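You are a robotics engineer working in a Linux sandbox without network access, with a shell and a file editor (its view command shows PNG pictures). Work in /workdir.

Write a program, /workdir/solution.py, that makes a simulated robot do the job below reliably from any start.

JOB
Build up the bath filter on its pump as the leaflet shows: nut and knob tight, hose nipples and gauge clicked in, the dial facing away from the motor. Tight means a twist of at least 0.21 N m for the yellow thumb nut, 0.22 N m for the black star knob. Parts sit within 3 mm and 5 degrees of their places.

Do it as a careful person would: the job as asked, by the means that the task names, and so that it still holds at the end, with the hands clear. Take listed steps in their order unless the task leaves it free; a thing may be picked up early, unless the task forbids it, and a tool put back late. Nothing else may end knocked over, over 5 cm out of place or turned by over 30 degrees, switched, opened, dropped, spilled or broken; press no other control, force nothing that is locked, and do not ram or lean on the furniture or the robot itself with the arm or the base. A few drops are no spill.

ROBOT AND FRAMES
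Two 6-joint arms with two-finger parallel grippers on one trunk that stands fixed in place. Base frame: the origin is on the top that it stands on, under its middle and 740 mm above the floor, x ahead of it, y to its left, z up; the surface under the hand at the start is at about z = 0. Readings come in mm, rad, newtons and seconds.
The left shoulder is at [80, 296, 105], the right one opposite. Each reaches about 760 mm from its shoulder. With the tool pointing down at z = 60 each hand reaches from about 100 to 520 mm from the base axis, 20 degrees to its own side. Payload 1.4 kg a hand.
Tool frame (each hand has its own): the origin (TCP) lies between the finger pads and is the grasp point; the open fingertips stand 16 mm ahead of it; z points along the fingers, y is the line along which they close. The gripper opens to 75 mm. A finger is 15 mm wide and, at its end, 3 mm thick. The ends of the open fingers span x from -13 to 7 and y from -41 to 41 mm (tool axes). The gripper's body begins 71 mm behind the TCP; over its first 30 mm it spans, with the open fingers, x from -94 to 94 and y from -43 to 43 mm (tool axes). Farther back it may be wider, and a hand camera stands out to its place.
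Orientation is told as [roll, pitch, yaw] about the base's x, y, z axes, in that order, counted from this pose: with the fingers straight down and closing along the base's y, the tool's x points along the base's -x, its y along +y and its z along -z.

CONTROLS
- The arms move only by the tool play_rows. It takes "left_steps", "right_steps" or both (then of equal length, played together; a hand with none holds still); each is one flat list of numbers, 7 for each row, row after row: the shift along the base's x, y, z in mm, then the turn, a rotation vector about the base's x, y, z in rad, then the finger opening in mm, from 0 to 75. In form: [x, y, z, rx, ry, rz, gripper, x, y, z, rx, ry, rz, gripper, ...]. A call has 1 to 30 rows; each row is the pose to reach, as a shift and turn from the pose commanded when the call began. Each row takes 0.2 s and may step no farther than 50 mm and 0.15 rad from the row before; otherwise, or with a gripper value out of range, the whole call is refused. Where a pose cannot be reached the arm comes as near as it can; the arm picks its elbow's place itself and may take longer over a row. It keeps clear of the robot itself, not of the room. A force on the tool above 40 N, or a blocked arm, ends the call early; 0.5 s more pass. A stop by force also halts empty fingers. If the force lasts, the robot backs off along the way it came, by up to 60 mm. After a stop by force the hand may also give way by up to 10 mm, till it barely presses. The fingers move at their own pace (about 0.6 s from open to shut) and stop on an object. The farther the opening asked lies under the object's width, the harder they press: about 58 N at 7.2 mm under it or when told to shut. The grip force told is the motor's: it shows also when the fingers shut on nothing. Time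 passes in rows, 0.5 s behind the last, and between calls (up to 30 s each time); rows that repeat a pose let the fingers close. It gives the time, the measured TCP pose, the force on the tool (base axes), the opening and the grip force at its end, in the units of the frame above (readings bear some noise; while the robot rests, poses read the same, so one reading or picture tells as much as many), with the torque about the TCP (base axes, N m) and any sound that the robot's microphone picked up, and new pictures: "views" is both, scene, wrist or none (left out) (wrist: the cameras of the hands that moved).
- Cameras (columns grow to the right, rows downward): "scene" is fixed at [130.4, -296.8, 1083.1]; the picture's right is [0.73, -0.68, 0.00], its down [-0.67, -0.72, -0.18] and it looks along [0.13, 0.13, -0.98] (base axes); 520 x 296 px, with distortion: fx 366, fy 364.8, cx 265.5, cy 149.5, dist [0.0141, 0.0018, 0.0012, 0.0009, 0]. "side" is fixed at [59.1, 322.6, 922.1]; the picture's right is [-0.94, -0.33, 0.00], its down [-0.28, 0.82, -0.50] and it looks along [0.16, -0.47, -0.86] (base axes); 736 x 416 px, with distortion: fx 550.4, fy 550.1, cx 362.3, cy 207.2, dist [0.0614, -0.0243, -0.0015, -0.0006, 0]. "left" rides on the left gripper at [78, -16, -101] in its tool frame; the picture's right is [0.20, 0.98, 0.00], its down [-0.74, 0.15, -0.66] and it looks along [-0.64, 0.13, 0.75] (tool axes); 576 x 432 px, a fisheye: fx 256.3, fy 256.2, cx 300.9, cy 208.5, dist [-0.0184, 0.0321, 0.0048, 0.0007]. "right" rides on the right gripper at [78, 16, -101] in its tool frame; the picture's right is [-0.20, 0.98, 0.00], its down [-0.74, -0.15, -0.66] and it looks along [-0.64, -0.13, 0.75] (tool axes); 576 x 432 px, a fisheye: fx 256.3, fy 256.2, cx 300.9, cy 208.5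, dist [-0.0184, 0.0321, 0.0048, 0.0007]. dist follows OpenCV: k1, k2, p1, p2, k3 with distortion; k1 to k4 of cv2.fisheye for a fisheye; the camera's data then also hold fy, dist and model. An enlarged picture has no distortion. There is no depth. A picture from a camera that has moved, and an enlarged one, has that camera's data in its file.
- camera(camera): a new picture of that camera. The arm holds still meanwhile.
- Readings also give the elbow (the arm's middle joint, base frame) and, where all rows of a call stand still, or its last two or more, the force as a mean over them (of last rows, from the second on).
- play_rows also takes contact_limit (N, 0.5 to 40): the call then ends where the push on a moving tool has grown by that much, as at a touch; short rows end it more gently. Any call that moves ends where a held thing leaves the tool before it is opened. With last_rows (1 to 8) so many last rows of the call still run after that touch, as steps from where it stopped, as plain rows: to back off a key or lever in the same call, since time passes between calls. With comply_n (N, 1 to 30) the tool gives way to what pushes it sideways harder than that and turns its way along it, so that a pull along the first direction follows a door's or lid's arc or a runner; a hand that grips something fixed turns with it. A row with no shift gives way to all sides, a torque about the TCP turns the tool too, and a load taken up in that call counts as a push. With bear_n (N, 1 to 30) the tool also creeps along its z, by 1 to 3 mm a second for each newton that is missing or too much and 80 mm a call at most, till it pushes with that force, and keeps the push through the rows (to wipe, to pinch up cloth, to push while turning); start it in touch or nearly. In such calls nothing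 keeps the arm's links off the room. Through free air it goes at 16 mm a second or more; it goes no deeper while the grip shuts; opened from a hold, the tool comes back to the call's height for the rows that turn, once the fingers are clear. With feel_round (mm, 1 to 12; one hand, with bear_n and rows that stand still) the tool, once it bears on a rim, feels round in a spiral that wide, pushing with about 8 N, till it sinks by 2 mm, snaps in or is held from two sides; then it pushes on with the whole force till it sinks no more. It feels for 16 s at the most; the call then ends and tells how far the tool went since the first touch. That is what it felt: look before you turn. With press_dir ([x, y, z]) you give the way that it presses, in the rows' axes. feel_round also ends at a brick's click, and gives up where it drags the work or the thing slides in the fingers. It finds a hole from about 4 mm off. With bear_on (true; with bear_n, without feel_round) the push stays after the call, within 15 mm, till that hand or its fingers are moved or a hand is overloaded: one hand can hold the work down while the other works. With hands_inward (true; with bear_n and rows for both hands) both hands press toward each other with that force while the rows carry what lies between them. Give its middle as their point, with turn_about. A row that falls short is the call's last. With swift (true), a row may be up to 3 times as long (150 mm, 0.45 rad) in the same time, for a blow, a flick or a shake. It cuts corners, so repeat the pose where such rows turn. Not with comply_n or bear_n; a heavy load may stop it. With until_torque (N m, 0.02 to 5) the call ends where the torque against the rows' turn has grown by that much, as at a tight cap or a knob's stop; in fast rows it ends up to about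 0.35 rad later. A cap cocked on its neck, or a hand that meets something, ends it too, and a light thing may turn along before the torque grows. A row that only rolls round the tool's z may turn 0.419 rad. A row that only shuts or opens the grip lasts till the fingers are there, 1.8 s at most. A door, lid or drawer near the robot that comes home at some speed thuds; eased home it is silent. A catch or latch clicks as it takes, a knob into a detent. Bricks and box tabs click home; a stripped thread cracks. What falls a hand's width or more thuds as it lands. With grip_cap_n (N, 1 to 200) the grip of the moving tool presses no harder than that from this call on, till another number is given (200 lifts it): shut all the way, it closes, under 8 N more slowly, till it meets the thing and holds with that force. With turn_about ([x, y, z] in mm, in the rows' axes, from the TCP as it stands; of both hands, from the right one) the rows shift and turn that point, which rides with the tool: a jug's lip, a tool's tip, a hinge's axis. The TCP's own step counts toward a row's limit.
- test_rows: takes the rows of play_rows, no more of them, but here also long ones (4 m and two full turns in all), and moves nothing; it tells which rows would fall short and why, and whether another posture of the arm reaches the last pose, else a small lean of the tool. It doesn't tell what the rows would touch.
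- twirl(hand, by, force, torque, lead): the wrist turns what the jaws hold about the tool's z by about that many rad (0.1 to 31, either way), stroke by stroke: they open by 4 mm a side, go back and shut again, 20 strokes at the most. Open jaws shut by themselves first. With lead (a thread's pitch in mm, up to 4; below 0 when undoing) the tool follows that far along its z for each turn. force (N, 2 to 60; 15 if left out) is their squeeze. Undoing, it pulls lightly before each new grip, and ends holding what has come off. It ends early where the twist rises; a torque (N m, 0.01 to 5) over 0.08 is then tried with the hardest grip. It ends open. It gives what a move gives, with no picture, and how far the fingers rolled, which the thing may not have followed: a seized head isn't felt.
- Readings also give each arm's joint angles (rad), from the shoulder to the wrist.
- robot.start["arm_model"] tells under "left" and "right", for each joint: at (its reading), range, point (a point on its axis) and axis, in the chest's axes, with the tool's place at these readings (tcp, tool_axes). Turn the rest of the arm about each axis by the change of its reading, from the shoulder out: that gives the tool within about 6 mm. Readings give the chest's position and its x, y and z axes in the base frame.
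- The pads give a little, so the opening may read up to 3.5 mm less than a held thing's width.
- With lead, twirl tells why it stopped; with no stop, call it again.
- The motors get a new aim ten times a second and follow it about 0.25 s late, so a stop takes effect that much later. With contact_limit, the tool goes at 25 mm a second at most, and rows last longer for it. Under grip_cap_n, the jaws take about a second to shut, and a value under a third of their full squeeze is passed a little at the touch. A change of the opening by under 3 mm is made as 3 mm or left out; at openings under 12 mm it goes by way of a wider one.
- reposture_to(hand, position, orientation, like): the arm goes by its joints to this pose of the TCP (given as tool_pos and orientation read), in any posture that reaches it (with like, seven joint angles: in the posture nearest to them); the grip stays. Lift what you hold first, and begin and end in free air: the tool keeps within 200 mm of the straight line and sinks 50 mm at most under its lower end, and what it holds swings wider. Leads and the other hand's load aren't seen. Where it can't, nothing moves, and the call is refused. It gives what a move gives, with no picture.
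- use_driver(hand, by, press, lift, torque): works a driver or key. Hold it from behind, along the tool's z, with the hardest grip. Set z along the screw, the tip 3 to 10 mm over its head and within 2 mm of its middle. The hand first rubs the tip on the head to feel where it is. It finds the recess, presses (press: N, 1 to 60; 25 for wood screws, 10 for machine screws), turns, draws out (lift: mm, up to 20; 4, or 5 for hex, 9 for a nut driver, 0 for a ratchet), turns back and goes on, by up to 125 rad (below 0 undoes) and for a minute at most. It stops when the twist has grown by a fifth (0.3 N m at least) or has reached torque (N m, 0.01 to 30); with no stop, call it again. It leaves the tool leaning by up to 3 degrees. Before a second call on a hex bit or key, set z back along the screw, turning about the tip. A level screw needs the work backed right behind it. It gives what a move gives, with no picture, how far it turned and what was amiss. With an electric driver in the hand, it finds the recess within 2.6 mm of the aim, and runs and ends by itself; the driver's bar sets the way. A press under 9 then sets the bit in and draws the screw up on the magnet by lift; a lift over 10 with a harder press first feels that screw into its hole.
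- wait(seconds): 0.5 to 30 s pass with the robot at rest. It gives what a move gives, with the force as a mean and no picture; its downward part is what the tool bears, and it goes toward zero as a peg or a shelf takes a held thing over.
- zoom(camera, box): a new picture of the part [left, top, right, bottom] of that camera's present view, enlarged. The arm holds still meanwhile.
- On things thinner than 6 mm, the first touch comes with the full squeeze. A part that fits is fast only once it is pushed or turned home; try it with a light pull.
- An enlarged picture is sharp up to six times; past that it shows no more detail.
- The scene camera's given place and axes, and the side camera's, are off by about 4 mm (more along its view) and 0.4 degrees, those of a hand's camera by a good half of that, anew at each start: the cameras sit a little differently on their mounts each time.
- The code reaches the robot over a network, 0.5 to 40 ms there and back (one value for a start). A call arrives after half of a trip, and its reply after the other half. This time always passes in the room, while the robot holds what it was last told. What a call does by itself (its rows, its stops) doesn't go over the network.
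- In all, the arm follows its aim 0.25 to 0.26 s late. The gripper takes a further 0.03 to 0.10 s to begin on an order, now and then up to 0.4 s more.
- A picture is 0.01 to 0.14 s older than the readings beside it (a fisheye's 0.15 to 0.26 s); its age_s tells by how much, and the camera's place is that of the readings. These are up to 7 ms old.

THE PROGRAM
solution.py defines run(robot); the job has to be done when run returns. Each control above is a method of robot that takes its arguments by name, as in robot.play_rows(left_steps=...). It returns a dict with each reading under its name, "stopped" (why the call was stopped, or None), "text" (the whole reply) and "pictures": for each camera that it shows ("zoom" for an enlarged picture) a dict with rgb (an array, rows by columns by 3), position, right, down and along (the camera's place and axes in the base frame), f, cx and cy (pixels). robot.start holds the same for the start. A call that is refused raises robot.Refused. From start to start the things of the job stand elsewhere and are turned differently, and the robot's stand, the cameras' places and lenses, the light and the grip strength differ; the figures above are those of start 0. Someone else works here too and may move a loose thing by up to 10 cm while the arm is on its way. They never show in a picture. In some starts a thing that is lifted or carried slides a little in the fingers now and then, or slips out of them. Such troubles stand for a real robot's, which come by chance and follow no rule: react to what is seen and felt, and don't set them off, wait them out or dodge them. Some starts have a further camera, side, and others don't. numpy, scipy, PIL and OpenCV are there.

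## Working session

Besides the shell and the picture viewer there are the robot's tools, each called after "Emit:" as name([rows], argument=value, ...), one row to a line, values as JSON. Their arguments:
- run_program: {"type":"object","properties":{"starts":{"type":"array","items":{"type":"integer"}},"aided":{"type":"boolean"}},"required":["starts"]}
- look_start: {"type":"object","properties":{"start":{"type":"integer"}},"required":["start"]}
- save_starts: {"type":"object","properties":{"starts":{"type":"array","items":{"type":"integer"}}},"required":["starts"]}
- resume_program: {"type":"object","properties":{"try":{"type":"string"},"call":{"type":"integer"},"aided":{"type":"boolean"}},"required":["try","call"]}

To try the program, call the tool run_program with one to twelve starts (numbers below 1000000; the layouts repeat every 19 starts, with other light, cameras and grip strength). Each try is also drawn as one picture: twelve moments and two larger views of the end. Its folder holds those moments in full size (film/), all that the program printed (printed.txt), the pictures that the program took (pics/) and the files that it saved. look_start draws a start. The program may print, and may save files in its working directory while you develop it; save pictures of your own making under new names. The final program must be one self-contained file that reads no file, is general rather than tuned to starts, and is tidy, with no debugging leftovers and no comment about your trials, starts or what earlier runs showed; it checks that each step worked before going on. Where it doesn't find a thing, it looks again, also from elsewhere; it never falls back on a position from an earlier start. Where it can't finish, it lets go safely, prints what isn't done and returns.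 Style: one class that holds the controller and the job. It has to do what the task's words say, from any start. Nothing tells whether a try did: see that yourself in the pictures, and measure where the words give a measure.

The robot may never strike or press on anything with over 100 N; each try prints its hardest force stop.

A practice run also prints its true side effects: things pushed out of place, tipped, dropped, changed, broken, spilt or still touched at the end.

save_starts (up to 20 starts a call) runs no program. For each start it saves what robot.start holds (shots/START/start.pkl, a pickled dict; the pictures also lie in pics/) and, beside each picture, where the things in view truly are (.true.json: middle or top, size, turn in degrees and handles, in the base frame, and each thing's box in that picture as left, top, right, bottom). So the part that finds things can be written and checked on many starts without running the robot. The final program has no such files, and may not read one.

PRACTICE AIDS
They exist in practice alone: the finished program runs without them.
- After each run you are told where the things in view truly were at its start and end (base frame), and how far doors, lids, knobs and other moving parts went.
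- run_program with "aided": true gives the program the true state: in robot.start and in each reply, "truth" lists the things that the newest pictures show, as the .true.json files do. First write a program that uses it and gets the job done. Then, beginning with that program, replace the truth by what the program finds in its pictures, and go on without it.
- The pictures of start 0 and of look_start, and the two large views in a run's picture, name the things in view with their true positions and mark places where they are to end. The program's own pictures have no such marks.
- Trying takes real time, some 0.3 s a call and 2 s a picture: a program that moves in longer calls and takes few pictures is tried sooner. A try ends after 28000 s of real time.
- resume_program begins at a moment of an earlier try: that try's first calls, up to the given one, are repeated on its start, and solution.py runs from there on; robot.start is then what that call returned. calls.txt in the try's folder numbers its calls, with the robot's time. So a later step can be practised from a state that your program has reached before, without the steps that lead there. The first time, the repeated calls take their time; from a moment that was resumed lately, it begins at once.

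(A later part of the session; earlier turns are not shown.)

```bash
cd /workdir; cat dev/p1_math.py dev/p2_vision.py
```

```text
"""Builds up the bath filter on its pump, as the leaflet shows.

Lengths are in mm and angles in rad. A pose is a 4 x 4 matrix in the base frame.
"""
from types import SimpleNamespace

import cv2
import numpy as np
from scipy import ndimage
from scipy.sparse.csgraph import dijkstra
from scipy.spatial.transform import Rotation

DEG = np.pi / 180
UP = np.array([0.0, 0.0, 1.0])
HANDS = ("left", "right")
PLAN_STEP = 1.5


# Poses

def rotation(vector):
    return Rotation.from_rotvec(vector).as_matrix()


def rotvec(matrix):
    return Rotation.from_matrix(matrix).as_rotvec()


def pose(place=(0, 0, 0), axes=np.eye(3)):
    result = np.eye(4)
    result[:3, :3], result[:3, 3] = axes, place
    return result


def flat_pose(x, y, z, yaw):
    return pose((x, y, z), rotation(UP * yaw))


def invert(frame):
    return pose(-frame[:3, :3].T @ frame[:3, 3], frame[:3, :3].T)


def carry(frame, points):
    return np.asarray(points, float) @ frame[:3, :3].T + frame[:3, 3]


def nudged(frame, step):
    """The frame shifted by step[:3] and turned about its own origin by step[3:]."""
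    return pose(frame[:3, 3] + step[:3], rotation(step[3:]) @ frame[:3, :3])


def shifted(frame, shift):
    return pose(frame[:3, 3] + shift, frame[:3, :3])


def swung(frame, about, turn):
    """The frame turned by a rotation vector about a point."""
    spin = rotation(turn)
    return pose(about + spin @ (frame[:3, 3] - about), spin @ frame[:3, :3])


def step_between(start, end):
    return np.r_[end[:3, 3] - start[:3, 3], rotvec(end[:3, :3] @ start[:3, :3].T)]


def lever(arm):
    """Maps a small step of a body to the step of its point that lies `arm` away."""
    result = np.eye(6)
    result[:3, 3:] = np.cross(np.eye(3), arm).T
    return result


def both(axes):
    return np.kron(np.eye(2), axes)


def unit(vector):
    return vector / (np.linalg.norm(vector, axis=-1, keepdims=True) + 1e-12)


def bearing(vector):
    return np.arctan2(vector[1], vector[0])


def heading(yaw):
    return np.array([np.cos(yaw), np.sin(yaw), 0.0])


def wrapped(angle, period=2 * np.pi):
    return (angle + period / 2) % period - period / 2


def tool_axes(yaw, lean):
    """Fingers closing level, leaning from straight down toward the heading `yaw`."""
    return rotation(UP * yaw) @ rotation([0, -lean, 0]) @ np.diag([-1.0, 1.0, -1.0])


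# The arm: swing, shoulder, elbow, wrist pitch, wrist yaw and roll

SHOULDER = (20.0, 105.0)
UPPER_ARM = 264.0
FOREARM = (245.0, 60.0)
WRIST_LINK = 74.05
WRIST_TO_TCP = np.array([44.07, 0.0, 166.3])
LEVEL_TOOL = np.array([[0.0, 0, 1], [0, 1, 0], [-1, 0, 0]])
JOINT_RANGE = np.array([[-2.58, 2.58], [-1.535, 2.05], [0.04, 3.05], [-1.535, 1.535],
                        [-1.535, 1.535], [-2.055, 2.055]])


def forward(foot, joints):
    """The tool's pose, and a point on each joint's axis with that axis."""
    swing, shoulder, elbow, pitch, yaw, roll = joints
    out, side = heading(swing), heading(swing + np.pi / 2)
    slope = shoulder + elbow - np.pi / 2
    points = [foot, foot + SHOULDER[0] * out + SHOULDER[1] * UP]
    points.append(points[1] + UPPER_ARM * (np.sin(shoulder) * out + np.cos(shoulder) * UP))
    points.append(points[2] + FOREARM[0] * (np.cos(slope) * out - np.sin(slope) * UP)
                  + FOREARM[1] * (np.sin(slope) * out + np.cos(slope) * UP))
    ahead = np.cos(slope + pitch) * out - np.sin(slope + pitch) * UP
    above = np.sin(slope + pitch) * out + np.cos(slope + pitch) * UP
    wrist = points[3] + WRIST_LINK * ahead
    along = np.cos(yaw) * ahead - np.sin(yaw) * side
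    across = np.sin(yaw) * ahead + np.cos(yaw) * side
    axes = np.array([np.sin(roll) * across - np.cos(roll) * above,
                     np.cos(roll) * across + np.sin(roll) * above, along]).T
    return (pose(wrist + axes @ WRIST_TO_TCP, axes), np.array(points + [wrist, wrist]),
            np.array([UP, side, side, side, -above, along]))


def inverse(foot, tool):
    """The joint angles for a pose of the tool; None beyond the arm's length."""
    wrist = tool[:3, 3] - tool[:3, :3] @ WRIST_TO_TCP - foot
    swing = bearing(wrist)
    out, side = heading(swing), heading(swing + np.pi / 2)
    along = tool[:3, 2]
    dip = np.arctan2(-along[2], along @ out)
    yaw = -np.arcsin(np.clip(along @ side, -1, 1))
    above = np.sin(dip) * out + np.cos(dip) * UP
    roll = np.arctan2(tool[:3, 1] @ above, -tool[:3, 0] @ above)
    reach = wrist @ out - SHOULDER[0] - WRIST_LINK * np.cos(dip)
    rise = wrist[2] - SHOULDER[1] + WRIST_LINK * np.sin(dip)
    forearm = np.hypot(*FOREARM)
    cosine = (reach ** 2 + rise ** 2 - UPPER_ARM ** 2 - forearm ** 2) / (2 * UPPER_ARM * forearm)
    if abs(cosine) > 0.995:
        return None
    bend = np.arccos(cosine)
    shoulder = np.arctan2(reach, rise) - np.arctan2(forearm * np.sin(bend), UPPER_ARM + forearm * cosine)
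    elbow = bend + np.arctan2(FOREARM[1], FOREARM[0])
    return np.array([swing, shoulder, elbow, dip - (shoulder + elbow - np.pi / 2), yaw, roll])


def joint_room(joints):
    """How far the joints stay from their limits; below 0 where the pose is out of reach."""
    if joints is None:
        return -1.0
    return min((joints - JOINT_RANGE[:, 0]).min(), (JOINT_RANGE[:, 1] - joints).min())


def joint_errors(foot, joints):
    """Maps an arm's unknowns (six zero errors, three gives under weight) to joint errors."""
    tool, points, axes = forward(foot, joints)
    centres = np.array([points[1:3].mean(0), points[2:4].mean(0), points[4], points[4] + 70 * tool[:3, 2]])
    weights = np.array([15.0, 10.0, 8.0, 7.0])
    result = np.c_[np.eye(6), np.zeros((6, 3))]
    for k in range(3):
        arms = np.cross(centres[k:] - points[k + 1], -UP) @ axes[k + 1]
        result[k + 1, 6 + k] = weights[k:] @ arms / 1000
    return result


def jacobian(foot, joints, point):
    _, points, axes = forward(foot, joints)
    return np.vstack([np.cross(axes, point - points).T, axes.T])


# Cameras

def camera_pose(picture):
    u, _, vt = np.linalg.svd(np.array([picture["right"], picture["down"], picture["along"]], float).T)
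    return pose(picture["position"], u @ vt)


def project(lens, camera, points):
    """Pixels of points in the base frame; points behind the camera land far outside."""
    x, y, z = carry(invert(camera), np.atleast_2d(points)).T
    if lens.get("model") == "fisheye":
        radius = np.hypot(x, y) + 1e-9
        angle = np.arctan2(radius, z)
        gain = angle * np.polyval(np.r_[lens["dist"][::-1], 1], np.minimum(angle, 1.4) ** 2) / radius
        x, y = x * gain, y * gain
    else:
        x, y = np.clip([x, y] / np.maximum(z, 1.0), -8, 8)
        if lens.get("model") == "radial":
            k1, k2, p1, p2, k3 = lens["dist"]
            r2 = np.minimum(x * x + y * y, 1.5)
            gain = 1 + k1 * r2 + k2 * r2 ** 2 + k3 * r2 ** 3
            x, y = (x * gain + 2 * p1 * x * y + p2 * (r2 + 2 * x * x),
                    y * gain + 2 * p2 * x * y + p1 * (r2 + 2 * y * y))
    return np.c_[lens["f"] * x + lens["cx"], lens.get("fy", lens["f"]) * y + lens["cy"]]


def sample(image, pixels):
    pixels = np.asarray(pixels, np.float32)
    grid = pixels if pixels.ndim == 3 else pixels[None]
    values = cv2.remap(image, grid[..., 0], grid[..., 1], cv2.INTER_LINEAR, borderMode=cv2.BORDER_REPLICATE)
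    return values if pixels.ndim == 3 else values[0]


def within(image, pixels, margin=2):
    limit = np.array(image.shape[1::-1]) - 1 - margin
    return ((pixels >= margin) & (pixels <= limit)).all(-1)


def tones(rgb, blur=1.0):
    """Log brightness and two log colour ratios: edges in them hardly depend on the light."""
    r, g, b = np.log(cv2.GaussianBlur(rgb.astype(np.float32), (0, 0), blur) + 20).transpose(2, 0, 1)
    return np.dstack([(r + g + b) / 3, 1.2 * (r - b), 1.2 * (g - (r + b) / 2)])


# Shapes. A piece is a turned profile of (height, radius), with a bore of the same form or with lobes.

def piece(profile, frame=np.eye(4), bore=(), lobes=0, depth=0.0, clear=False):
    return SimpleNamespace(profile=np.array(profile, float), frame=frame, bore=np.array(bore, float),
                           lobes=lobes, depth=depth, clear=clear)


def bevelled(low, high, radius, bevel):
    return [(low, radius - bevel), (low + abs(bevel), radius), (high - abs(bevel), radius), (high, radius - bevel)]


def ring(centre, radius, count, lobes=0, depth=0.0):
    """Points of a level ring with their tangents."""
    angle = (np.arange(count) + 0.5) * 2 * np.pi / count
    curve = [(radius + depth * np.cos(lobes * a))[:, None] * np.c_[np.cos(a), np.sin(a), 0 * a]
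             for a in (angle, angle + 1e-3)]
    return np.c_[curve[0] + centre, unit(curve[1] - curve[0])]


def line(start, end, count):
    start, end = np.array(start, float), np.array(end, float)
    share = (np.arange(count)[:, None] + 0.5) / count
    return np.c_[start + share * (end - start), np.tile(unit(end - start), (count, 1))]


def moved_edges(frame, edges):
    return np.c_[carry(frame, edges[:, :3]), edges[:, 3:] @ frame[:3, :3].T]


def inside(pieces, points):
    result = np.zeros(points.shape[:-1], bool)
    for part in pieces:
        if not part.clear:
            x, y, z = np.moveaxis(carry(invert(part.frame), points), -1, 0)
            wall = np.interp(z, *part.profile.T) + part.depth * np.cos(part.lobes * np.arctan2(y, x))
            radius = np.hypot(x, y)
            hole = np.interp(z, *part.bore.T) + 0.05 if len(part.bore) else -1
            result |= ((z > part.profile[0, 0] + 0.05) & (z < part.profile[-1, 0] - 0.05)
                       & (radius < wall - 0.05) & (radius > hole))
    return result


def outline(pieces, eye):
    """The edges of a shape that are seen from `eye`, all in the shape's frame."""
    edges = []
    for part in pieces:
        own = []
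        seen_from = carry(invert(part.frame), eye)
        for height, radius in part.profile:
            own.append(ring(UP * height, radius, int(16 + 2 * radius), part.lobes, part.depth))
        own += [ring(UP * height, radius, int(16 + 2 * radius)) for height, radius in part.bore]
        for (low, r0), (high, r1) in zip(part.profile[:-1], part.profile[1:]):
            if high - low > 2.5 and not part.lobes:
                taper = (r1 - r0) / (high - low)
                cosine = (r0 + taper * (seen_from[2] - low)) / (np.hypot(*seen_from[:2]) + 1e-9)
                if abs(cosine) < 0.95:
                    for sign in (-1, 1):
                        out = heading(bearing(seen_from) + sign * np.arccos(cosine))
                        own.append(line(r0 * out + low * UP, r1 * out + high * UP, int(2 + (high - low) / 2)))
        edges.append(moved_edges(part.frame, np.vstack(own)))
    edges = np.vstack(edges)
    sight = unit(eye - edges[:, :3])
    rays = edges[:, None, :3] + sight[:, None] * np.geomspace(0.4, 70, 26)[:, None]
    return edges[~inside(pieces, rays).any(1)]


def hull_points(pieces):
    """Points that span each piece."""
    return [carry(part.frame, np.vstack([ring(UP * height, radius + part.depth, 16)[:, :3]
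                                         for height, radius in part.profile])) for part in pieces]


# Fitting a shape to the edges in a picture

def cover(view, solids, margin=1.5):
    """Marks as hidden what the convex solids (points in the base frame) cover in the view."""
    for points in solids:
        depth = carry(invert(view.camera), points)[:, 2]
        if depth.max() < 5:
            continue
        pixels = project(view.lens, view.camera, points[depth >= 5])
        hull = cv2.convexHull(np.round(pixels).astype(np.int32))
        cv2.fillConvexPoly(view.hidden, hull, 1)
        width = 2 * margin * view.lens["f"] / max(np.median(depth), 60)
        cv2.polylines(view.hidden, [hull], True, 1, int(width + 2))


def seen_edges(view, edges_of, frame):
    """A shape's visible edge points: in the base frame, as pixels, and their normals there."""
    edges = moved_edges(frame, edges_of(carry(invert(frame), view.camera[:3, 3])))
    pixels = project(view.lens, view.camera, edges[:, :3])
    along = unit(project(view.lens, view.camera, edges[:, :3] + 0.05 * edges[:, 3:]) - pixels)
    keep = within(view.hidden, pixels, 4) & (sample(view.hidden, pixels) == 0)
    return edges[keep, :3], pixels[keep], np.c_[along[:, 1], -along[:, 0]][keep]


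def nearest_edges(view, pixels, normals, reach):
    """How far along each normal the best edge lies, and how distinct it is (0 to 1)."""
    steps = np.arange(-reach - 2, reach + 2.01, max(0.5, reach / 14))
    along = np.c_[-normals[:, 1], normals[:, 0]]
    scan = pixels[:, None] + steps[:, None] * normals[:, None]
    profile = sum(sample(view.tones, scan + side * along[:, None]) for side in (-2, 0, 2)) / 3
    slope = np.linalg.norm(np.gradient(profile, steps, axis=1), axis=2)
    peak = (slope >= np.roll(slope, 1, 1)) & (slope >= np.roll(slope, -1, 1))
    merit = peak * np.minimum(slope, 0.03 + 0.3 * slope) * np.exp(-0.5 * (steps / (0.7 * reach + 0.5)) ** 2)
    best = merit[:, 1:-1].argmax(1) + 1
    before, top, after = (slope[np.arange(len(best)), best + k] for k in (-1, 0, 1))
    fine = np.clip(0.5 * (before - after) / np.minimum(before - 2 * top + after, -1e-9), -1, 1)
    return steps[best] + fine * (steps[1] - steps[0]), np.clip(top / view.grain - 1, 0, 2) / 2


def best_shift(view, pixels, normals, reach):
    """The shift in pixels at which most of the edge points fall on edges that run their way."""
    stride = max(1.0, reach / 24)
    if stride not in view.slopes:
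        smooth = cv2.GaussianBlur(view.tones, (0, 0), 0.7 * stride)
        dy, dx = np.gradient(smooth, axis=(0, 1))
        view.slopes[stride] = np.dstack([(dx * dx).sum(2), (dx * dy).sum(2), (dy * dy).sum(2)]) * (1 + stride ** 2 / 2)
    span = np.arange(-reach, reach + 0.01, stride)
    shifts = np.stack(np.meshgrid(span, span), -1).reshape(-1, 2)
    pick = np.linspace(0, len(pixels) - 1, min(len(pixels), 140)).astype(int)
    xx, xy, yy = np.moveaxis(sample(view.slopes[stride], shifts[:, None] + pixels[pick]), -1, 0)
    nx, ny = normals[pick].T
    across = xx * nx * nx + 2 * xy * nx * ny + yy * ny * ny
    merit = np.maximum(2 * across - xx - yy, 0)
    merit = (merit / (merit + 0.03 ** 2)).mean(1) * (1 - 0.1 * (shifts ** 2).sum(1) / reach ** 2)
    return shifts[merit.argmax()], merit.max()


def fit(view, edges_of, guess, spread, search=0.0, reach=2.5):
    """Fits a shape's pose to a view, from a guess with a 6 x 6 covariance.

    It first slides the outline by up to `search` mm and then follows edges within `reach` mm.
    """
    scale = view.lens["f"] / np.linalg.norm(guess[:3, 3] - view.camera[:3, 3])
    prior = np.linalg.inv(spread)
    result = SimpleNamespace(pose=guess, step=np.zeros(6), spread=spread, support=0.0, count=0, surprise=0.0)
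    ranges = np.maximum(np.geomspace(reach, 0.4, 6) * scale, 1.5)
    for turn, span in enumerate(np.r_[[2.0] * bool(search), ranges]):
        points, pixels, normals = seen_edges(view, edges_of, result.pose)
        if len(points) < 15:
            result.support = 0.0
            return result
        if search and turn == 0:
            offset = normals @ best_shift(view, pixels, normals, np.ceil(search * scale))[0]
            distinct = np.ones(len(points))
        else:
            offset, distinct = nearest_edges(view, pixels, normals, span)
        target = (pixels * normals).sum(1) + offset
        local = carry(invert(result.pose), points)
        noise = max(0.4, 0.08 * scale) * np.sqrt(max(len(points) / 40, 1))
        for again in range(3):
            points = carry(result.pose, local)
            miss = (project(view.lens, view.camera, points) * normals).sum(1) - target
            pull = np.stack([(project(view.lens, view.camera, points + 0.01 * axis) * normals).sum(1)
                             - target - miss for axis in np.eye(3)], 1) / 0.01
            slopes = np.c_[pull, np.cross(points - result.pose[:3, 3], pull)]
            width = np.inf if search and turn == 0 else max(span / (2 + again), 0.6)
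            weight = distinct / (1 + (miss / width) ** 2) ** 2 / noise ** 2
            if search and turn == 0:
                weight = weight / 25
            information = slopes.T @ (weight[:, None] * slopes) + prior
            result.step = result.step - np.linalg.solve(information, slopes.T @ (weight * miss) + prior @ result.step)
            result.pose = nudged(guess, result.step)
    result.spread = np.linalg.inv(information)
    result.count = len(points)
    result.support = float(np.mean(distinct * (np.abs(miss) < max(0.9, 0.25 * scale))))
    result.surprise = float(np.sqrt(result.step @ prior @ result.step))
    return result


def make_view(picture, camera):
    shades = tones(picture["rgb"])
    grain = np.median(np.linalg.norm(np.diff(shades, axis=1), axis=2))
    return SimpleNamespace(lens=picture, camera=camera, tones=shades, grain=float(np.clip(grain, 0.004, 0.012)),
                           hidden=np.zeros(shades.shape[:2], np.uint8), slopes={})


def plan_view(shots, low, high):
    """Joins pictures (with their camera poses) from one place into a view straight down on a piece of the bench."""
    eye = shots[0][1][:3, 3]
    camera = pose(eye, np.diag([1.0, -1.0, -1.0]))
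    x, y = np.meshgrid(np.arange(low[0], high[0], PLAN_STEP), np.arange(high[1], low[1], -PLAN_STEP))
    rgb, hidden = np.zeros(x.shape + (3,), np.uint8), np.ones(x.shape, np.uint8)
    for picture, place in shots:
        pixels = project(picture, place, np.c_[x.ravel(), y.ravel(), np.zeros(x.size)]).reshape(x.shape + (2,))
        shown = within(picture["rgb"], pixels, 0)
        rgb[shown], hidden[shown] = sample(picture["rgb"], pixels)[shown], 0
    view = make_view({"rgb": rgb, "f": eye[2] / PLAN_STEP, "cx": (eye[0] - low[0]) / PLAN_STEP,
                      "cy": (high[1] - eye[1]) / PLAN_STEP}, camera)
    view.hidden = cv2.dilate(hidden, np.ones((5, 5), np.uint8))
    return view


def unproject(view, pixel, height):
    """The point at that height which a pixel of a plan view shows."""
    lens, eye = view.lens, view.camera[:3, 3]
    return eye + np.array([pixel[0] - lens["cx"], lens["cy"] - pixel[1], -lens["f"]]) * (eye[2] - height) / lens["f"]


def peaks(score, least, apart, most=40):
    """The pixels at which a score is highest within its surroundings, the best first."""
    rows, columns = np.nonzero((score >= ndimage.maximum_filter(score, 2 * int(apart) + 1)) & (score > least))
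    return np.c_[columns, rows][np.argsort(-score[rows, columns])[:most]]
```

```bash
cd /workdir; cat dev/p3_shapes.py dev/p4_kinds.py
```

```text
# The parts stand upright as they are fitted, with the foot at the origin.

PLUG = piece([(0, 3.7), (1.4, 5.05), (15.4, 5.05)])
SHAPES = {
    "disc": [piece(bevelled(0, 8.05, 23, 0.55), bore=bevelled(0, 8.05, 6.47, -0.85))],
    "nut": [piece(bevelled(0, 13.9, 15.8, 0.55), bore=bevelled(0, 13.9, 6.35, -0.85))],
    "sleeve": [piece([(0, 29.6), (80, 29.6)], bore=[(0, 27), (80, 27)], clear=True)],
    "lid": [piece([(0, 23), (6, 26)]), piece([(5.95, 29.5), (13, 29.5), (14, 28.45)], bore=[(14, 5.05)])],
    "knob": [piece([(0, 8.9), (17.3, 8.9)]), piece([(17.3, 16.93), (27, 16.93), (28.2, 16.05)], lobes=6, depth=1.47)],
    "nipple": [PLUG, piece([(15.4, 9.7), (29.4, 9.7)]), piece([(29.4, 4.6), (34, 4.6)]),
               piece([(34, 6.1), (41, 4.8)]), piece([(41, 6.1), (48, 4.8)]), piece([(48, 6.1), (54, 4.6)])],
    "gauge": [PLUG, piece([(15.4, 7.6), (28, 7.6)]),
              piece([(0, 20), (20, 20)], pose((-10, 0, 46.9), rotation([0, np.pi / 2, 0])))],
}

# The pump's frame has its origin under the rod, x toward the motor and y toward the two rings.

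DECK = 50.0
ROD = [piece([(56, 6), (104, 6)]), piece([(104, 5.9), (119, 5.9)]), piece([(119, 5), (121.5, 5)]),
       piece([(121.5, 3.8), (138, 3.8)]), piece([(138, 3.9), (152.5, 3.9)])]
ROD_TOP = 152.5
PORTS = {"red nipple": (21, 60), "blue nipple": (-21, 60), "gauge": (0, -61.9)}
DECK_CORNERS = [(-42.9, -85.8, DECK), (42.9, -85.8, DECK), (42.9, 82, DECK), (-42.9, 82, DECK)]
DECK_EDGES = np.vstack([ring((*port, DECK), 5.07, 20) for port in PORTS.values()]
                       + [ring((side, 60, DECK + 0.15), 12.8, 40) for side in (-21, 21)]
                       + [line(DECK_CORNERS[k - 1], DECK_CORNERS[k], 30) for k in range(4)])


# The hand, in its tool frame

def finger_corners(side, opening):
    """The tip, the outer near edge, the inner near edge's end and the inner far edge."""
    corners = np.array([(7, -0.1, 16), (7, 2.85, 16), (7, 7.65, -10.9), (7, 19.85, -40), (7, 2.6, -40),
                        (-4.8, -0.1, 16), (-36.1, 1.15, -20)])
    return (corners + (0, opening / 2, 0)) * (1, side, 1)


def finger_edges(opening):
    spans = ((0, 1, 3), (1, 2, 20), (2, 3, 14), (5, 0, 8), (5, 6, 20))
    return np.vstack([line(*finger_corners(side, opening)[[a, b]], count)
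                      for side in (-1, 1) for a, b, count in spans])


def hand_hulls(opening):
    """Convex solids that together hide what the hand hides."""
    hulls = [np.array([(x, y, z) for x in (-94, 8) for y in (-60, 0, 60) for z in (-58, -90)])]
    for side in (-1, 1):
        corners = finger_corners(side, opening)
        base = (np.array([(7, 2, -60), (7, 26, -60), (-94, 2, -56), (-94, 20, -56)]) + (0, opening / 2, 0))
        hulls += [corners[[0, 1, 2, 4, 5, 6]], np.vstack([corners[[2, 3, 4, 6]], base * (1, side, 1)])]
    return hulls


def hand_probes(opening, camera):
    """Balls (x, y, z, radius) that fill the hand. The fingertips may come nearer to things."""
    probes = []
    for z, far, thick, radius in ((16, -4.8, 2.9, -5), (8, -12, 4.3, -5), (0, -19, 5.7, -4.5), (-10, -27, 7.5, -4),
                                  (-22, -38, 12, -3), (-36, -55, 18, -2), (-52, -92, 23, 0)):
        for x in np.linspace(far, 7, int(2 + (7 - far) / 11)):
            probes += [(x, side * (opening / 2 + y), z, radius) for side in (-1, 1) for y in (0, thick)]
    probes += [(x, y, -79, 7) for x in np.linspace(-86, 0, 9) for y in np.linspace(-36, 36, 7)]
    probes += [(-44, 0, -115, 32), (-44, 0, -170, 38), (*(camera + (7, 0, -8)), 20)]
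    probes += [(*point, 9) for point in np.linspace((-10, 0, -123), camera + (0, 0, -12), 7)]
    return np.array(probes, float)


def link_probes(points):
    """Balls that fill the upper arm, the forearm and the wrist, from the joints' points."""
    spans = ((1, 2, 6, 48), (2, 3, 6, 45), (3, 4, 2, 42))
    return np.vstack([np.c_[np.linspace(points[a], points[b], count + 1)[1:], np.full(count, radius)]
                      for a, b, count, radius in spans])


def shape_probes(kind):
    points = np.vstack(hull_points(SHAPES[kind]))
    return np.c_[points, np.full(len(points), -6.0)]


# Solids that the arms keep clear of: boxes whose upright edges may be rounded

def block(frame, low, high, rounding=0.0):
    low, high = np.array(low, float), np.array(high, float)
    return invert(frame @ pose((low + high) / 2)), (high - low) / 2, rounding


def post(frame, radius, low, high):
    return block(frame, (-radius, -radius, low), (radius, radius, high), radius)


def shape_solids(kind, frame, margin=0.0):
    pieces = SHAPES[kind][:2] + [piece([(29, 6), (54, 6)])] if kind == "nipple" else SHAPES[kind]
    return [post(frame @ part.frame, part.profile[:, 1].max() + part.depth + margin,
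                 part.profile[0, 0] - margin, part.profile[-1, 0] + margin) for part in pieces]


def solid_corners(solid):
    frame, half, rounding = solid
    rim = ring(UP * 0, rounding, 16)[:, :3]
    return carry(invert(frame), np.vstack([(rim + np.sign(rim + 1e-9 * ring(UP * 0, 1, 16)[:, :3]) * (half - rounding))
                                           * (1, 1, 0) + UP * side * half for side in (-1, 1)]))


def packed(solids):
    return tuple(np.array(column) for column in zip(*solids))


def gaps(solids, probes):
    """The least gap between the balls and each of the packed solids."""
    frames, halves, roundings = solids
    local = np.abs(frames[:, :3, :3] @ probes[:, :3].T + frames[:, :3, 3:]) - halves[..., None]
    x, y, z = local[:, 0] + roundings[:, None], local[:, 1] + roundings[:, None], local[:, 2]
    side = np.hypot(np.maximum(x, 0), np.maximum(y, 0)) + np.minimum(np.maximum(x, y), 0) - roundings[:, None]
    gap = np.hypot(np.maximum(side, 0), np.maximum(z, 0)) + np.minimum(np.maximum(side, z), 0)
    return (gap - probes[:, 3]).min(1)


def pump_solids(pump):
    motor = pump @ pose((0, 0, 30), rotation([0, np.pi / 2, 0]))
    return [block(pump, (-43, -86, -9), (43, 82, DECK)), post(motor, 30, 43, 123),
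            block(pump, (-12, -104, -9), (12, 100, 8)), post(pump, 26, 0, 56),
            post(pump, 6, 0, 121), post(pump, 4, 0, ROD_TOP)]


BENCH = [(-480, -600, 0), (400, -600, 0), (400, 640, 0), (-480, 640, 0)]


def bench_solids(pump):
    """The bench, the walls behind and beside it and what stands at the next work place."""
    return [block(np.eye(4), (-2000, -2000, -500), (2000, 2000, 0)),
            block(pump, (400, -2000, -500), (900, 2000, 2000)), block(pump, (-2000, 638, -500), (2000, 900, 2000)),
            block(pump, (-90, -385, -9), (80, -325, 26)), block(pump, (-90, -900, -9), (95, -465, 45)),
            block(pump, (160, -1000, -9), (400, -500, 275))]


def stand_solids(feet):
    solids = [post(np.eye(4), 54, -9, 110), post(np.eye(4), 30, 0, 260)]
    for foot in feet.values():
        solids += [block(pose(foot), (-37, -102, -9), (37, 102, 22)), post(pose(foot), 55, 0, 150)]
    return solids


def leaflet_solids(frame):
    """Its frame stands on the middle of the sheet's lower edge, with x pointing behind the sheet."""
    return [block(frame @ pose(axes=rotation([0, LEAFLET_LEAN, 0])), (-2, -213, -20), (40, 213, 310)),
            block(frame, (150, -213, -9), (195, 213, 268))]


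LEAFLET_LEAN = 29 * DEG


# By kind of part. Height is counted as it lies on the bench, and so is where the fingertips hold it.

FITTINGS = ("nipple", "gauge")
MIDDLE = {"disc": 4, "nut": 7, "sleeve": 40, "lid": 7, "knob": 20, "nipple": 27, "gauge": 33.4}
SIZE = {"disc": 26, "nut": 19, "sleeve": 52, "lid": 33, "knob": 25, "nipple": 29, "gauge": 38}
HEIGHT = {"disc": 8, "nut": 14, "sleeve": 80, "lid": 14, "knob": 29, "nipple": 19.4, "gauge": 20}
HOLD = {"disc": 1.2, "nut": 3, "sleeve": 45, "lid": 5.5, "knob": 14, "nipple": 1.8, "gauge": 2.5}
BREADTH = {"disc": 46, "nut": 31, "sleeve": 59, "lid": 59, "knob": 34}
SQUEEZE = {"disc": 25, "nut": 25, "sleeve": 20, "lid": 25, "knob": 25, "nipple": 40, "gauge": 40}
SUPPORT = dict.fromkeys(SIZE, 0.25)
OPEN = 75.0
TURNS = np.arange(0, 360, 12) * DEG


def resting(kind, x, y, yaw=0.0):
    """The pose of a part on the bench. A fitting lies with its plug toward the heading `yaw`."""
    if kind in FITTINGS:
        lying = pose(axes=rotation(UP * np.pi) @ rotation([0, np.pi / 2, 0])) @ pose(-UP * MIDDLE[kind])
        return flat_pose(x, y, HEIGHT[kind] / 2, yaw) @ lying
    return flat_pose(x, y, 0, yaw)


def hover(kind):
    """How far over its grasp the hand stops to look at a part."""
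    return HEIGHT[kind] - HOLD[kind] + 25


def pinch(point, tips, yaw, lean):
    """The tool's pose that grips across a vertical line through the point, with the fingertips at a height."""
    axes = tool_axes(yaw, lean)
    lowest = max(7 * np.sin(lean), -4.8 * np.sin(lean)) + 16 * np.cos(lean)
    return pose(np.r_[(point - axes @ (1 + 4 * lean, 0, 16))[:2], tips + lowest], axes)


def grasp(kind, lean, width, at=0.0, turn=0):
    """A way to hold a part: `grip` is the part's pose in the tool's frame."""
    frame = resting(kind, 0, 0)
    tool = pinch(carry(frame, UP * at), HOLD[kind], turn * DEG, lean * DEG)
    return SimpleNamespace(grip=invert(tool) @ frame, width=width, gape=min(width + 18, OPEN), lean=lean)


# Grasps in which a part can be fitted, and those in which it can be carried across the bench

FITTING_LEANS = {"disc": (15, 23, 31), "nut": (15, 23, 31), "sleeve": (30, 38), "lid": (18, 26, 34),
                 "knob": (20, 28, 36)}
CARRYING_LEANS = (0, 15, 30, 38, 45)
TO_FIT = {kind: [grasp(kind, lean, BREADTH[kind]) for lean in leans] for kind, leans in FITTING_LEANS.items()}
TO_FIT["nipple"] = [grasp("nipple", lean, 11, 41) for lean in (32, 40)]
TO_FIT["gauge"] = [grasp("gauge", lean, 40, 46.9) for lean in (28, 33)]
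TO_CARRY = {kind: [grasp(kind, lean, width) for lean in CARRYING_LEANS] for kind, width in BREADTH.items()}
TO_CARRY["nipple"] = [grasp("nipple", lean, 19, 22.4, turn) for lean in CARRYING_LEANS for turn in (0, 180)]
TO_CARRY["gauge"] = [grasp("gauge", lean, 40, 46.9, turn + more) for lean in CARRYING_LEANS for turn in (0, 180)
                     for more in (0, -18, 18)]
```

```bash
cd /workdir; cat dev/p5_builder.py dev/p6_job.py dev/p7_survey.py
```

```text
class Unfinished(Exception):
    """A step that could not be done."""


class Part:
    def __init__(self, name, kind, frame):
        self.name, self.kind, self.pose, self.grip, self.fitted = name, kind, frame, None, False


STEPS = ("blue grid", "white disc", "blue grid", "carbon disc", "blue grid", "steel plate", "nut", "sleeve",
         "lid", "knob", "gauge", "blue nipple", "red nipple")
CLEAR = 5.5
RESTING = (-0.9, 2.1, 1.2, 0.0, 0.0)
LOOK_NOISE = np.diag([0.7, 0.7, 0.7, 0.0025, 0.0025, 0.0025]) ** 2


class Builder:
    """Controls the two arms and does the job."""

    def __init__(self, robot):
        self.robot = robot
        self.state = {key: value for key, value in robot.start.items() if key != "pictures"}
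        self.lens = {name: {key: value for key, value in picture.items() if key != "rgb"} | {
            "size": picture["rgb"].shape[1::-1]} for name, picture in robot.start["pictures"].items()}
        self.foot = {hand: np.r_[robot.start["arm_model"][hand]["point"][0][:2], 0.0] for hand in HANDS}
        self.mount = {hand: invert(self.reading(hand)) @ camera_pose(self.lens[hand]) for hand in HANDS}
        self.opening = dict.fromkeys(HANDS, OPEN)
        self.load = dict.fromkeys(HANDS)
        # Unknowns of each arm (nine of its joints, six of its camera), then the pump's place and turn.
        arm = [0.022] * 6 + [0.0012, 0.002, 0.008] + [2.2] * 3 + [0.005] * 3
        self.errors = np.zeros(33)
        self.doubt = np.diag(np.square(arm + arm + [8, 8, 0.03]))
        self.pump = None
        self.leaflet = None
        self.scene_error = np.eye(4)
        self.parts = []
        self.heard = ""

    # Where the arms truly are

    def reading(self, hand):
        axes = Rotation.from_euler("xyz", self.state[hand + "_orientation"]).as_matrix()
        return pose(self.state[hand + "_tool_pos"], axes @ np.diag([-1.0, 1.0, -1.0]))

    @staticmethod
    def unknowns(hand):
        return 15 * HANDS.index(hand) + np.arange(15)

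    def joint_error(self, hand, joints):
        return joint_errors(self.foot[hand], joints) @ self.errors[self.unknowns(hand)[:9]]

    def joints(self, hand):
        read = inverse(self.foot[hand], self.reading(hand))
        return read + self.joint_error(hand, read)

    def tool(self, hand):
        return forward(self.foot[hand], self.joints(hand))[0]

    def as_read(self, hand, tool):
        joints = inverse(self.foot[hand], tool)
        if joints is None:
            raise Unfinished("a pose is out of reach")
        read = joints - self.joint_error(hand, joints)
        return forward(self.foot[hand], joints - self.joint_error(hand, read))[0]

    def eye(self, hand):
        """The hand's camera in its tool frame."""
        return nudged(self.mount[hand], self.errors[self.unknowns(hand)[9:]])

    def camera(self, hand):
        return self.tool(hand) @ self.eye(hand)

    def width(self, hand):
        return self.state[hand + "_grip_width"]

    # Moving

    def call(self, control, **arguments):
        reply = getattr(self.robot, control)(**arguments)
        self.state.update({key: value for key, value in reply.items() if key != "pictures"})
        self.heard += reply.get("sound") or ""
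        return reply

    def play(self, hand, poses, opening=None, pace=45.0, spin=0.14, still=0, **options):
        """Goes through the poses in straight lines. Gives why it was stopped, or None."""
        if opening is not None:
            self.opening[hand] = float(np.clip(opening, 0, OPEN))
        start, rows = self.reading(hand), []
        targets = [self.as_read(hand, tool) for tool in poses]
        while targets:
            last = rows[-1] if rows else np.zeros(6)
            step = step_between(start, targets[0]) - last
            count = int(np.ceil(max(np.linalg.norm(step[:3]) / pace, np.linalg.norm(step[3:]) / spin, 0.5)))
            rows.append(last + step / count)
            if count == 1:
                targets.pop(0)
            if not targets:
                rows += rows[-1:] * min(still, 30 - len(rows))
            if not targets or len(rows) == 30 or np.linalg.norm(rows[-1][3:]) > 2.4:
                steps = np.c_[rows, np.full(len(rows), self.opening[hand])].ravel().tolist()
                stopped = self.call("play_rows", **{hand + "_steps": steps}, **options)["stopped"]
                if stopped:
                    return stopped
                start, rows = nudged(start, rows[-1]), []
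        return None

    def settle(self, hand, tool, within_mm=0.6, tries=3, **options):
        """Goes straight to a pose and takes out what the soft joints leave."""
        for _ in range(tries):
            stopped = self.play(hand, [tool], still=2, **options)
            miss = step_between(self.tool(hand), tool)
            if stopped or np.linalg.norm(miss[:3]) + 40 * np.linalg.norm(miss[3:]) < within_mm:
                break
        return stopped

    def grip(self, hand, opening, **options):
        rows = 2 + int(abs(opening - self.width(hand)) / 25) + 4 * (opening < self.width(hand))
        return self.play(hand, [self.tool(hand)], opening, still=rows, **options)

    # Keeping clear

    def solids(self, hand, but=None):
        """All that this hand has to keep clear of."""
        solids = stand_solids(self.foot)
        if self.pump is not None:
            solids += bench_solids(self.pump) + pump_solids(self.pump)
        if self.leaflet is not None:
            solids += leaflet_solids(self.leaflet)
        for part in self.parts:
            if part is not but and part.pose is not None and part not in self.load.values():
                solids += shape_solids(part.kind, part.pose, 0 if part.fitted else 3)
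        other = HANDS[hand == "left"]
        tool, points, _ = forward(self.foot[other], self.joints(other))
        balls = np.vstack([link_probes(points), np.c_[carry(tool, [(-10, 0, -15), (-44, 0, -90), (60, 0, -110)]),
                                                     [55, 75, 45]]])
        return packed(solids + [post(pose(ball[:3]), ball[3], -ball[3], ball[3]) for ball in balls])

    def probes(self, hand, opening, kind=None, grip=None):
        probes = hand_probes(opening, self.mount[hand][:3, 3])
        if kind is None:
            return probes
        load = shape_probes(kind)
        return np.vstack([probes, np.c_[carry(grip, load[:, :3]), load[:, 3]]])

    def clearances(self, hand, joints, probes, solids):
        """The gaps between the arm and each solid, and last between its hand and its own upper arm."""
        tool, points, _ = forward(self.foot[hand], joints)
        balls = np.c_[carry(tool, probes[:, :3]), probes[:, 3]]
        links = link_probes(points)
        own = np.linalg.norm(balls[:, None, :3] - links[:4, :3], axis=2) - balls[:, 3:] - links[:4, 3]
        return np.r_[gaps(solids, np.vstack([balls, links[3:]])), own.min()]

    def awkward(self, hand, tools, probes, solids):
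        """What speaks against a run of poses; infinite where one is out of reach or touches something."""
        cost = 0.0
        for tool in tools:
            joints = inverse(self.foot[hand], tool)
            room = -1 if joints is None else joint_room(joints - self.joint_error(hand, joints))
            if room < 0.04:
                return np.inf
            clear = self.clearances(hand, joints, probes, solids)
            if clear.min() < CLEAR:
                return np.inf
            cost = max(cost, (np.maximum(22 - clear, 0) ** 2).sum() / 100 + (max(0.3 - room, 0) / 0.12) ** 2
                       + (max(joints[2] - 2.55, 0) / 0.3) ** 2 + (max(0.9 - joints[2], 0) / 0.15) ** 2)
        return cost

    def lifts(self, hand, joints):
        """Raised postures near the given one."""
        tool = forward(self.foot[hand], joints)[0]
        away = tool[:3, 3] - self.foot[hand]
        yaw, reach = bearing(tool[:3, 1]) - np.pi / 2, np.hypot(*away[:2])
        lean = np.arctan2(tool[:3, 2] @ heading(yaw), -tool[2, 2])
        poses = [shifted(tool, UP * rise) for rise in (40, 90, 150)]
        poses += [pose(tool[:3, 3] + UP * rise, tool_axes(yaw, lean + more))
                  for rise, more in ((90, 0.35), (170, 0.6))]
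        poses += [pose(self.foot[hand] + heading(bearing(away)) * np.clip(reach, 250, far) + UP * height,
                       tool_axes(bearing(away), tilt * DEG))
                  for far, height, tilt in ((400, 215, 30), (270, 215, 30), (400, 290, 50), (280, 330, 55))]
        postures = [inverse(self.foot[hand], each) for each in poses]
        return [each for each in postures if joint_room(each) > 0.08]

    def route(self, hand, goal, probes, solids, margin):
        """Joint angles along a way to the goal that keeps the margin, or None."""
        start = self.joints(hand)
        nodes = [start, goal] + self.lifts(hand, start) + self.lifts(hand, goal)
        places = np.array([forward(self.foot[hand], node)[0][:3, 3] for node in nodes])
        ends = [self.clearances(hand, node, probes, solids) for node in nodes[:2]]
        lengths = 1.5 + np.maximum(np.abs(np.array(nodes)[:, None] - nodes).max(2) / 0.12,
                                   np.linalg.norm(places[:, None] - places, axis=2) / 40)
        known = {}

        def passable(a, b):
            for joints in np.linspace(nodes[a], nodes[b], int(2.5 * lengths[a, b])):
                from_ends = np.linalg.norm(forward(self.foot[hand], joints)[0][:3, 3] - places[:2], axis=1)
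                wanted = np.minimum(margin, np.minimum(*(end - 2 + margin * way / 120
                                                         for end, way in zip(ends, from_ends))))
                if (self.clearances(hand, joints, probes, solids) < wanted).any():
                    return False
            return True

        while True:
            total, before = dijkstra(lengths, indices=0, return_predecessors=True)
            if not np.isfinite(total[1]):
                return None
            way = [1]
            while way[0]:
                way.insert(0, before[way[0]])
            for a, b in zip(way, way[1:]):
                if not known.setdefault((a, b), (a, b) in known or passable(a, b)):
                    lengths[a, b] = lengths[b, a] = np.inf
                    break
            else:
                return np.vstack([np.linspace(nodes[a], nodes[b], int(lengths[a, b]) + 1)[1:]
                                  for a, b in zip(way, way[1:])])

    def travel(self, hand, tool, opening=None):
        """Takes the hand to a pose in free air, round what is in the way."""
        load = self.load[hand]
        widest = max(self.width(hand), opening or 0)
        probes = self.probes(hand, widest, *((load.kind, load.grip) if load else ()))
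        for _ in range(3):
            ways = (self.route(hand, inverse(self.foot[hand], tool), probes, self.solids(hand), margin)
                    for margin in (24, 15, 8))
            way = next((way for way in ways if way is not None), None)
            if way is None:
                raise Unfinished(f"there is no clear way for the {hand} arm")
            stopped = self.play(hand, [forward(self.foot[hand], joints)[0] for joints in way], opening, still=2)
            miss = step_between(self.tool(hand), tool)
            if not stopped and np.linalg.norm(miss[:3]) < 25 and np.linalg.norm(miss[3:]) < 0.15:
                if np.linalg.norm(miss[:3]) > 3:
                    self.settle(hand, tool, 2)
                return
            if load and not self.holds(hand):
                return
        raise Unfinished(f"the {hand} arm is held up: {stopped}")

    def holds(self, hand):
        return abs(self.width(hand) - self.load[hand].width) < 4

    # Looking

    def look(self, hand, centre, radius):
        """An enlarged picture of a ball of space, with what the hand hides marked."""
        lens, camera = self.lens[hand], self.camera(hand)
        pixel = project(lens, camera, centre)[0]
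        half = max(lens["f"] * np.arctan2(radius, np.linalg.norm(centre - camera[:3, 3])), 40)
        half = min(half, lens["size"][1] / 2)
        pixel = np.clip(pixel, half, np.array(lens["size"]) - half)
        picture = self.call("zoom", camera=hand, box=np.r_[pixel - half, pixel + half].tolist())["pictures"]["zoom"]
        view = make_view(picture, self.camera(hand) @ invert(self.reading(hand) @ self.mount[hand])
                         @ camera_pose(picture))
        view.hand, view.tool, view.eye = hand, self.tool(hand), self.camera(hand)
        return view

    def hide(self, view, but=None):
        """Marks what the hand, its load and the nearer parts hide of the thing `but`."""
        view.hidden[:] = 0
        cover(view, [carry(view.tool, hull) for hull in hand_hulls(self.width(view.hand))])
        for part in self.parts:
            frame = view.tool @ part.grip if part is self.load[view.hand] else part.pose
            if part is not but and frame is not None and part.kind != "sleeve":
                if but is None and (part.fitted or part is self.load[view.hand]) or (
                        but is not None and frame[2, 3] > (but.pose[2, 3] + 5)):
                    cover(view, [carry(frame, hull) for hull in hull_points(SHAPES[part.kind])])

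    def slopes(self, hand, point):
        """How a thing at this point seems to move with each unknown of the arm that looks at it."""
        joints = self.joints(hand)
        slopes = np.zeros((6, len(self.errors)))
        slopes[:, self.unknowns(hand)] = -np.c_[
            jacobian(self.foot[hand], joints, point) @ joint_errors(self.foot[hand], joints),
            lever(point - self.camera(hand)[:3, 3]) @ both(self.tool(hand)[:3, :3])]
        return slopes

    def learn(self, slopes, spread, found):
        """Takes a fit into the unknowns (a Kalman update)."""
        gain = self.doubt @ slopes.T @ np.linalg.inv(spread)
        self.errors += gain @ found.step
        self.doubt -= gain @ (spread - found.spread) @ gain.T
        if self.pump is not None:
            change = nudged(self.pump, np.r_[self.errors[30:32], 0, 0, 0, self.errors[32]]) @ invert(self.pump)
            self.pump, self.scene_error, self.errors[30:] = change @ self.pump, change @ self.scene_error, 0
            self.leaflet = None if self.leaflet is None else change @ self.leaflet
            for part in self.parts:
                part.pose = None if part.pose is None else change @ part.pose

    def see_fingers(self, hand):
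        """Finds how the camera sits on the hand, from the open fingers."""
        for _ in range(2):
            view = self.look(hand, carry(self.tool(hand), (0, 0, -5)), 62)
            view.camera = invert(view.tool) @ view.camera
            slopes = np.zeros((6, len(self.errors)))
            slopes[:, self.unknowns(hand)[9:]] = -lever(-self.eye(hand)[:3, 3])
            spread = slopes @ self.doubt @ slopes.T + np.diag([0.3] * 3 + [0.004] * 3) ** 2
            found = fit(view, lambda eye: finger_edges(self.width(hand)), np.eye(4), spread, search=7)
            if found.support > 0.45 and found.surprise < 5:
                self.learn(slopes, spread, found)
                return True
        return False

    def pump_edges(self, eye):
        edges = DECK_EDGES
        rays = edges[:, None, :3] + unit(eye - edges[:, :3])[:, None] * np.arange(3, 200, 3.0)[:, None]
        tower = [piece([(DECK, 7.5), (ROD_TOP + 2, 7.5)])]
        if any(part.fitted and part.kind == "sleeve" for part in self.parts):
            tower = [piece([(DECK, 31), (134, 31)])]
        return edges[~inside(tower, rays).any(1)]

    def see_pump(self, hand):
        """The pump's pose as this hand sees it from where it is, or None."""
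        view = self.look(hand, carry(self.pump, (0, 0, DECK)), 115)
        self.hide(view)
        slopes = self.slopes(hand, self.pump[:3, 3])
        slopes[[0, 1, 5], [30, 31, 32]] = 1
        spread = slopes @ self.doubt @ slopes.T + LOOK_NOISE
        doubt = np.sqrt(np.trace(spread[:3, :3]))
        found = fit(view, self.pump_edges, self.pump, spread, search=4 + 2 * doubt, reach=min(2 + doubt / 3, 6))
        if found.support < 0.5 or found.count < 50 or found.surprise > 9:
            return None
        self.learn(slopes, spread, found)
        return self.camera(hand) @ invert(view.eye) @ found.pose

    def see_loose(self, hand, part, doubt):
        """Finds a part on the bench near where it is thought to be."""
        kind = part.kind
        middle = carry(part.pose, UP * MIDDLE[kind])
        slopes = self.slopes(hand, part.pose[:3, 3])
        spread = slopes @ self.doubt @ slopes.T + LOOK_NOISE
        search = 2 * doubt + 2 * np.sqrt(np.trace(spread[:3, :3]))
        view = self.look(hand, middle, SIZE[kind] + search)
        self.hide(view, part)
        turning = lever(part.pose[:3, 3] - middle)[:, 5]
        spread += np.diag([doubt, doubt, 0, 0, 0, 0]) ** 2 * 4 + np.outer(turning, turning) * 0.15 ** 2
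        if kind in ("nipple", "gauge"):
            rolling = np.r_[0, 0, 0, part.pose[:3, 2]] * (0.02 if kind == "gauge" else 0.001)
            spread += np.outer(rolling, rolling)
        turns = {"knob": (0, 15, 30, 45), "nipple": (0, -12, 12), "gauge": (0, -12, 12)}.get(kind, (0,))
        fits = [fit(view, lambda eye: outline(SHAPES[kind], eye), swung(part.pose, middle, UP * turn * DEG),
                    spread, search) for turn in (turns if doubt > 3 else turns[:1])]
        found = max(fits, key=lambda each: each.support)
        if found.support < SUPPORT[kind] or found.surprise > 6:
            return False
        self.learn(slopes, spread, found)
        part.pose = self.camera(hand) @ invert(view.eye) @ found.pose
        return True

    def see_load(self, hand):
        """Finds how the part sits in the fingers."""
        part = self.load[hand]
        part.pose = self.tool(hand) @ part.grip
        view = self.look(hand, carry(part.pose, UP * MIDDLE[part.kind]), SIZE[part.kind] + 10)
        self.hide(view, part)
        view.camera = invert(view.tool) @ view.camera
        for slide, pivot in ((1.0, 0.03), (4.0, 0.15)):
            spread = np.diag([slide, 0.6, slide, 0.012, pivot, 0.012]) ** 2
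            spread = lever(part.grip[:3, 3] - (2, 0, 10)) @ spread @ lever(part.grip[:3, 3] - (2, 0, 10)).T
            found = fit(view, lambda eye: outline(SHAPES[part.kind], eye), part.grip, spread, search=3 * slide)
            if found.support > SUPPORT[part.kind] and found.surprise < 5:
                part.grip = found.pose
                return True
        return False

    # Planning

    def easiest(self, hand, frame, kind, way, rises, solids, turns=TURNS):
        """The cost and the turn about the vertical at which a part is easiest to hold at a place."""
        tool, about = frame @ invert(way.grip), carry(frame, UP * MIDDLE[kind])
        probes = self.probes(hand, way.gape)
        outward = bearing(about - self.foot[hand])
        sideways = np.abs(wrapped(bearing(tool[:3, 1]) - np.pi / 2 + np.array(turns) - outward))
        best = (np.inf, 0.0)
        for k in np.argsort(sideways):
            if 0.5 * sideways[k] ** 2 < best[0]:
                turned = swung(tool, about, UP * turns[k])
                cost = self.awkward(hand, [shifted(turned, UP * rise) for rise in rises], probes, solids)
                best = min(best, (cost + 0.5 * sideways[k] ** 2, turns[k]))
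        return best

    def plan_pick(self, hand, part, way, frame, solids):
        turns = (0.0,) if part.kind in FITTINGS else TURNS
        return self.easiest(hand, frame, part.kind, way, (0, hover(part.kind)), solids, turns)

    # Surveying the bench

    def rest(self, hand, swing=0.0):
        """The tool's pose with the arm folded over its foot, swung away from the other arm."""
        return forward(self.foot[hand], np.r_[swing * np.sign(self.foot[hand][1]), RESTING])[0]

    def rise(self, hand):
        """Takes the hand up and back from where it starts, before anything is known of the bench."""
        tool = self.tool(hand)
        out = unit((tool[:3, 3] - self.foot[hand]) * (1, 1, 0))
        self.play(hand, [swung(shifted(tool, 70 * UP - 25 * out), tool[:3, 3] + 70 * UP, 0.3 * np.cross(out, UP))])
        self.travel(hand, self.rest(hand))

    def overview(self):
        """Enlarged pictures from the fixed camera that together show the bench within the arms' reach."""
        lens = self.lens["scene"]
        size = np.array(lens["size"], float)
        spots = np.array([(x, y, 0) for x in range(-180, 830, 40) for y in range(-1000, 1001, 40)], float)
        spots = spots[np.min([np.linalg.norm(spots - foot, axis=1) for foot in self.foot.values()], 0) < 730]
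        pixels = project(lens, camera_pose(lens), spots)
        low, high = np.clip(pixels.min(0), 0, size), np.clip(pixels.max(0), 0, size)
        tile = size * min(1.25 * lens["f"] / lens["position"][2], 0.5)
        counts = np.ceil((high - low) / (0.93 * tile)).astype(int)
        shots = []
        for left in np.linspace(low[0], high[0] - tile[0], counts[0]):
            for top in np.linspace(low[1], high[1] - tile[1], counts[1]):
                box = np.clip([(left, top), (left, top) + tile], 0, size)
                if ((pixels > box[0]) & (pixels < box[1])).all(1).any():
                    picture = self.call("zoom", camera="scene", box=box.ravel().tolist())["pictures"]["zoom"]
                    shots.append((picture, self.scene_error @ camera_pose(picture)))
        return plan_view(shots, (-200, -900), (850, 900))

    def barred(self, view):
        """Where no loose part can be seen in a view straight down."""
        marks = SimpleNamespace(lens=view.lens, camera=view.camera, hidden=np.ones_like(view.hidden))
        corners = project(view.lens, view.camera, carry(self.pump, BENCH))
        cv2.fillConvexPoly(marks.hidden, corners.astype(np.int32), 0)
        solids = pump_solids(self.pump)[:2] + bench_solids(self.pump)[3:] + stand_solids(self.foot)
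        solids += [] if self.leaflet is None else leaflet_solids(self.leaflet)
        solids += [solid for part in self.parts if part.fitted for solid in shape_solids(part.kind, part.pose)]
        cover(marks, [solid_corners(solid) for solid in solids], 0)
        for hand in HANDS:
            tool, points, _ = forward(self.foot[hand], self.joints(hand))
            probes = self.probes(hand, OPEN)
            for *centre, radius in np.vstack([link_probes(points), np.c_[carry(tool, probes[:, :3]), probes[:, 3]]]):
                depth = view.camera[2, 3] - centre[2]
                if depth > radius + 20:
                    pixel = project(view.lens, view.camera, centre)[0].astype(int)
                    cv2.circle(marks.hidden, tuple(pixel), int(max(radius, 6) * view.lens["f"] / depth), 1, -1)
        return marks.hidden | view.hidden
```

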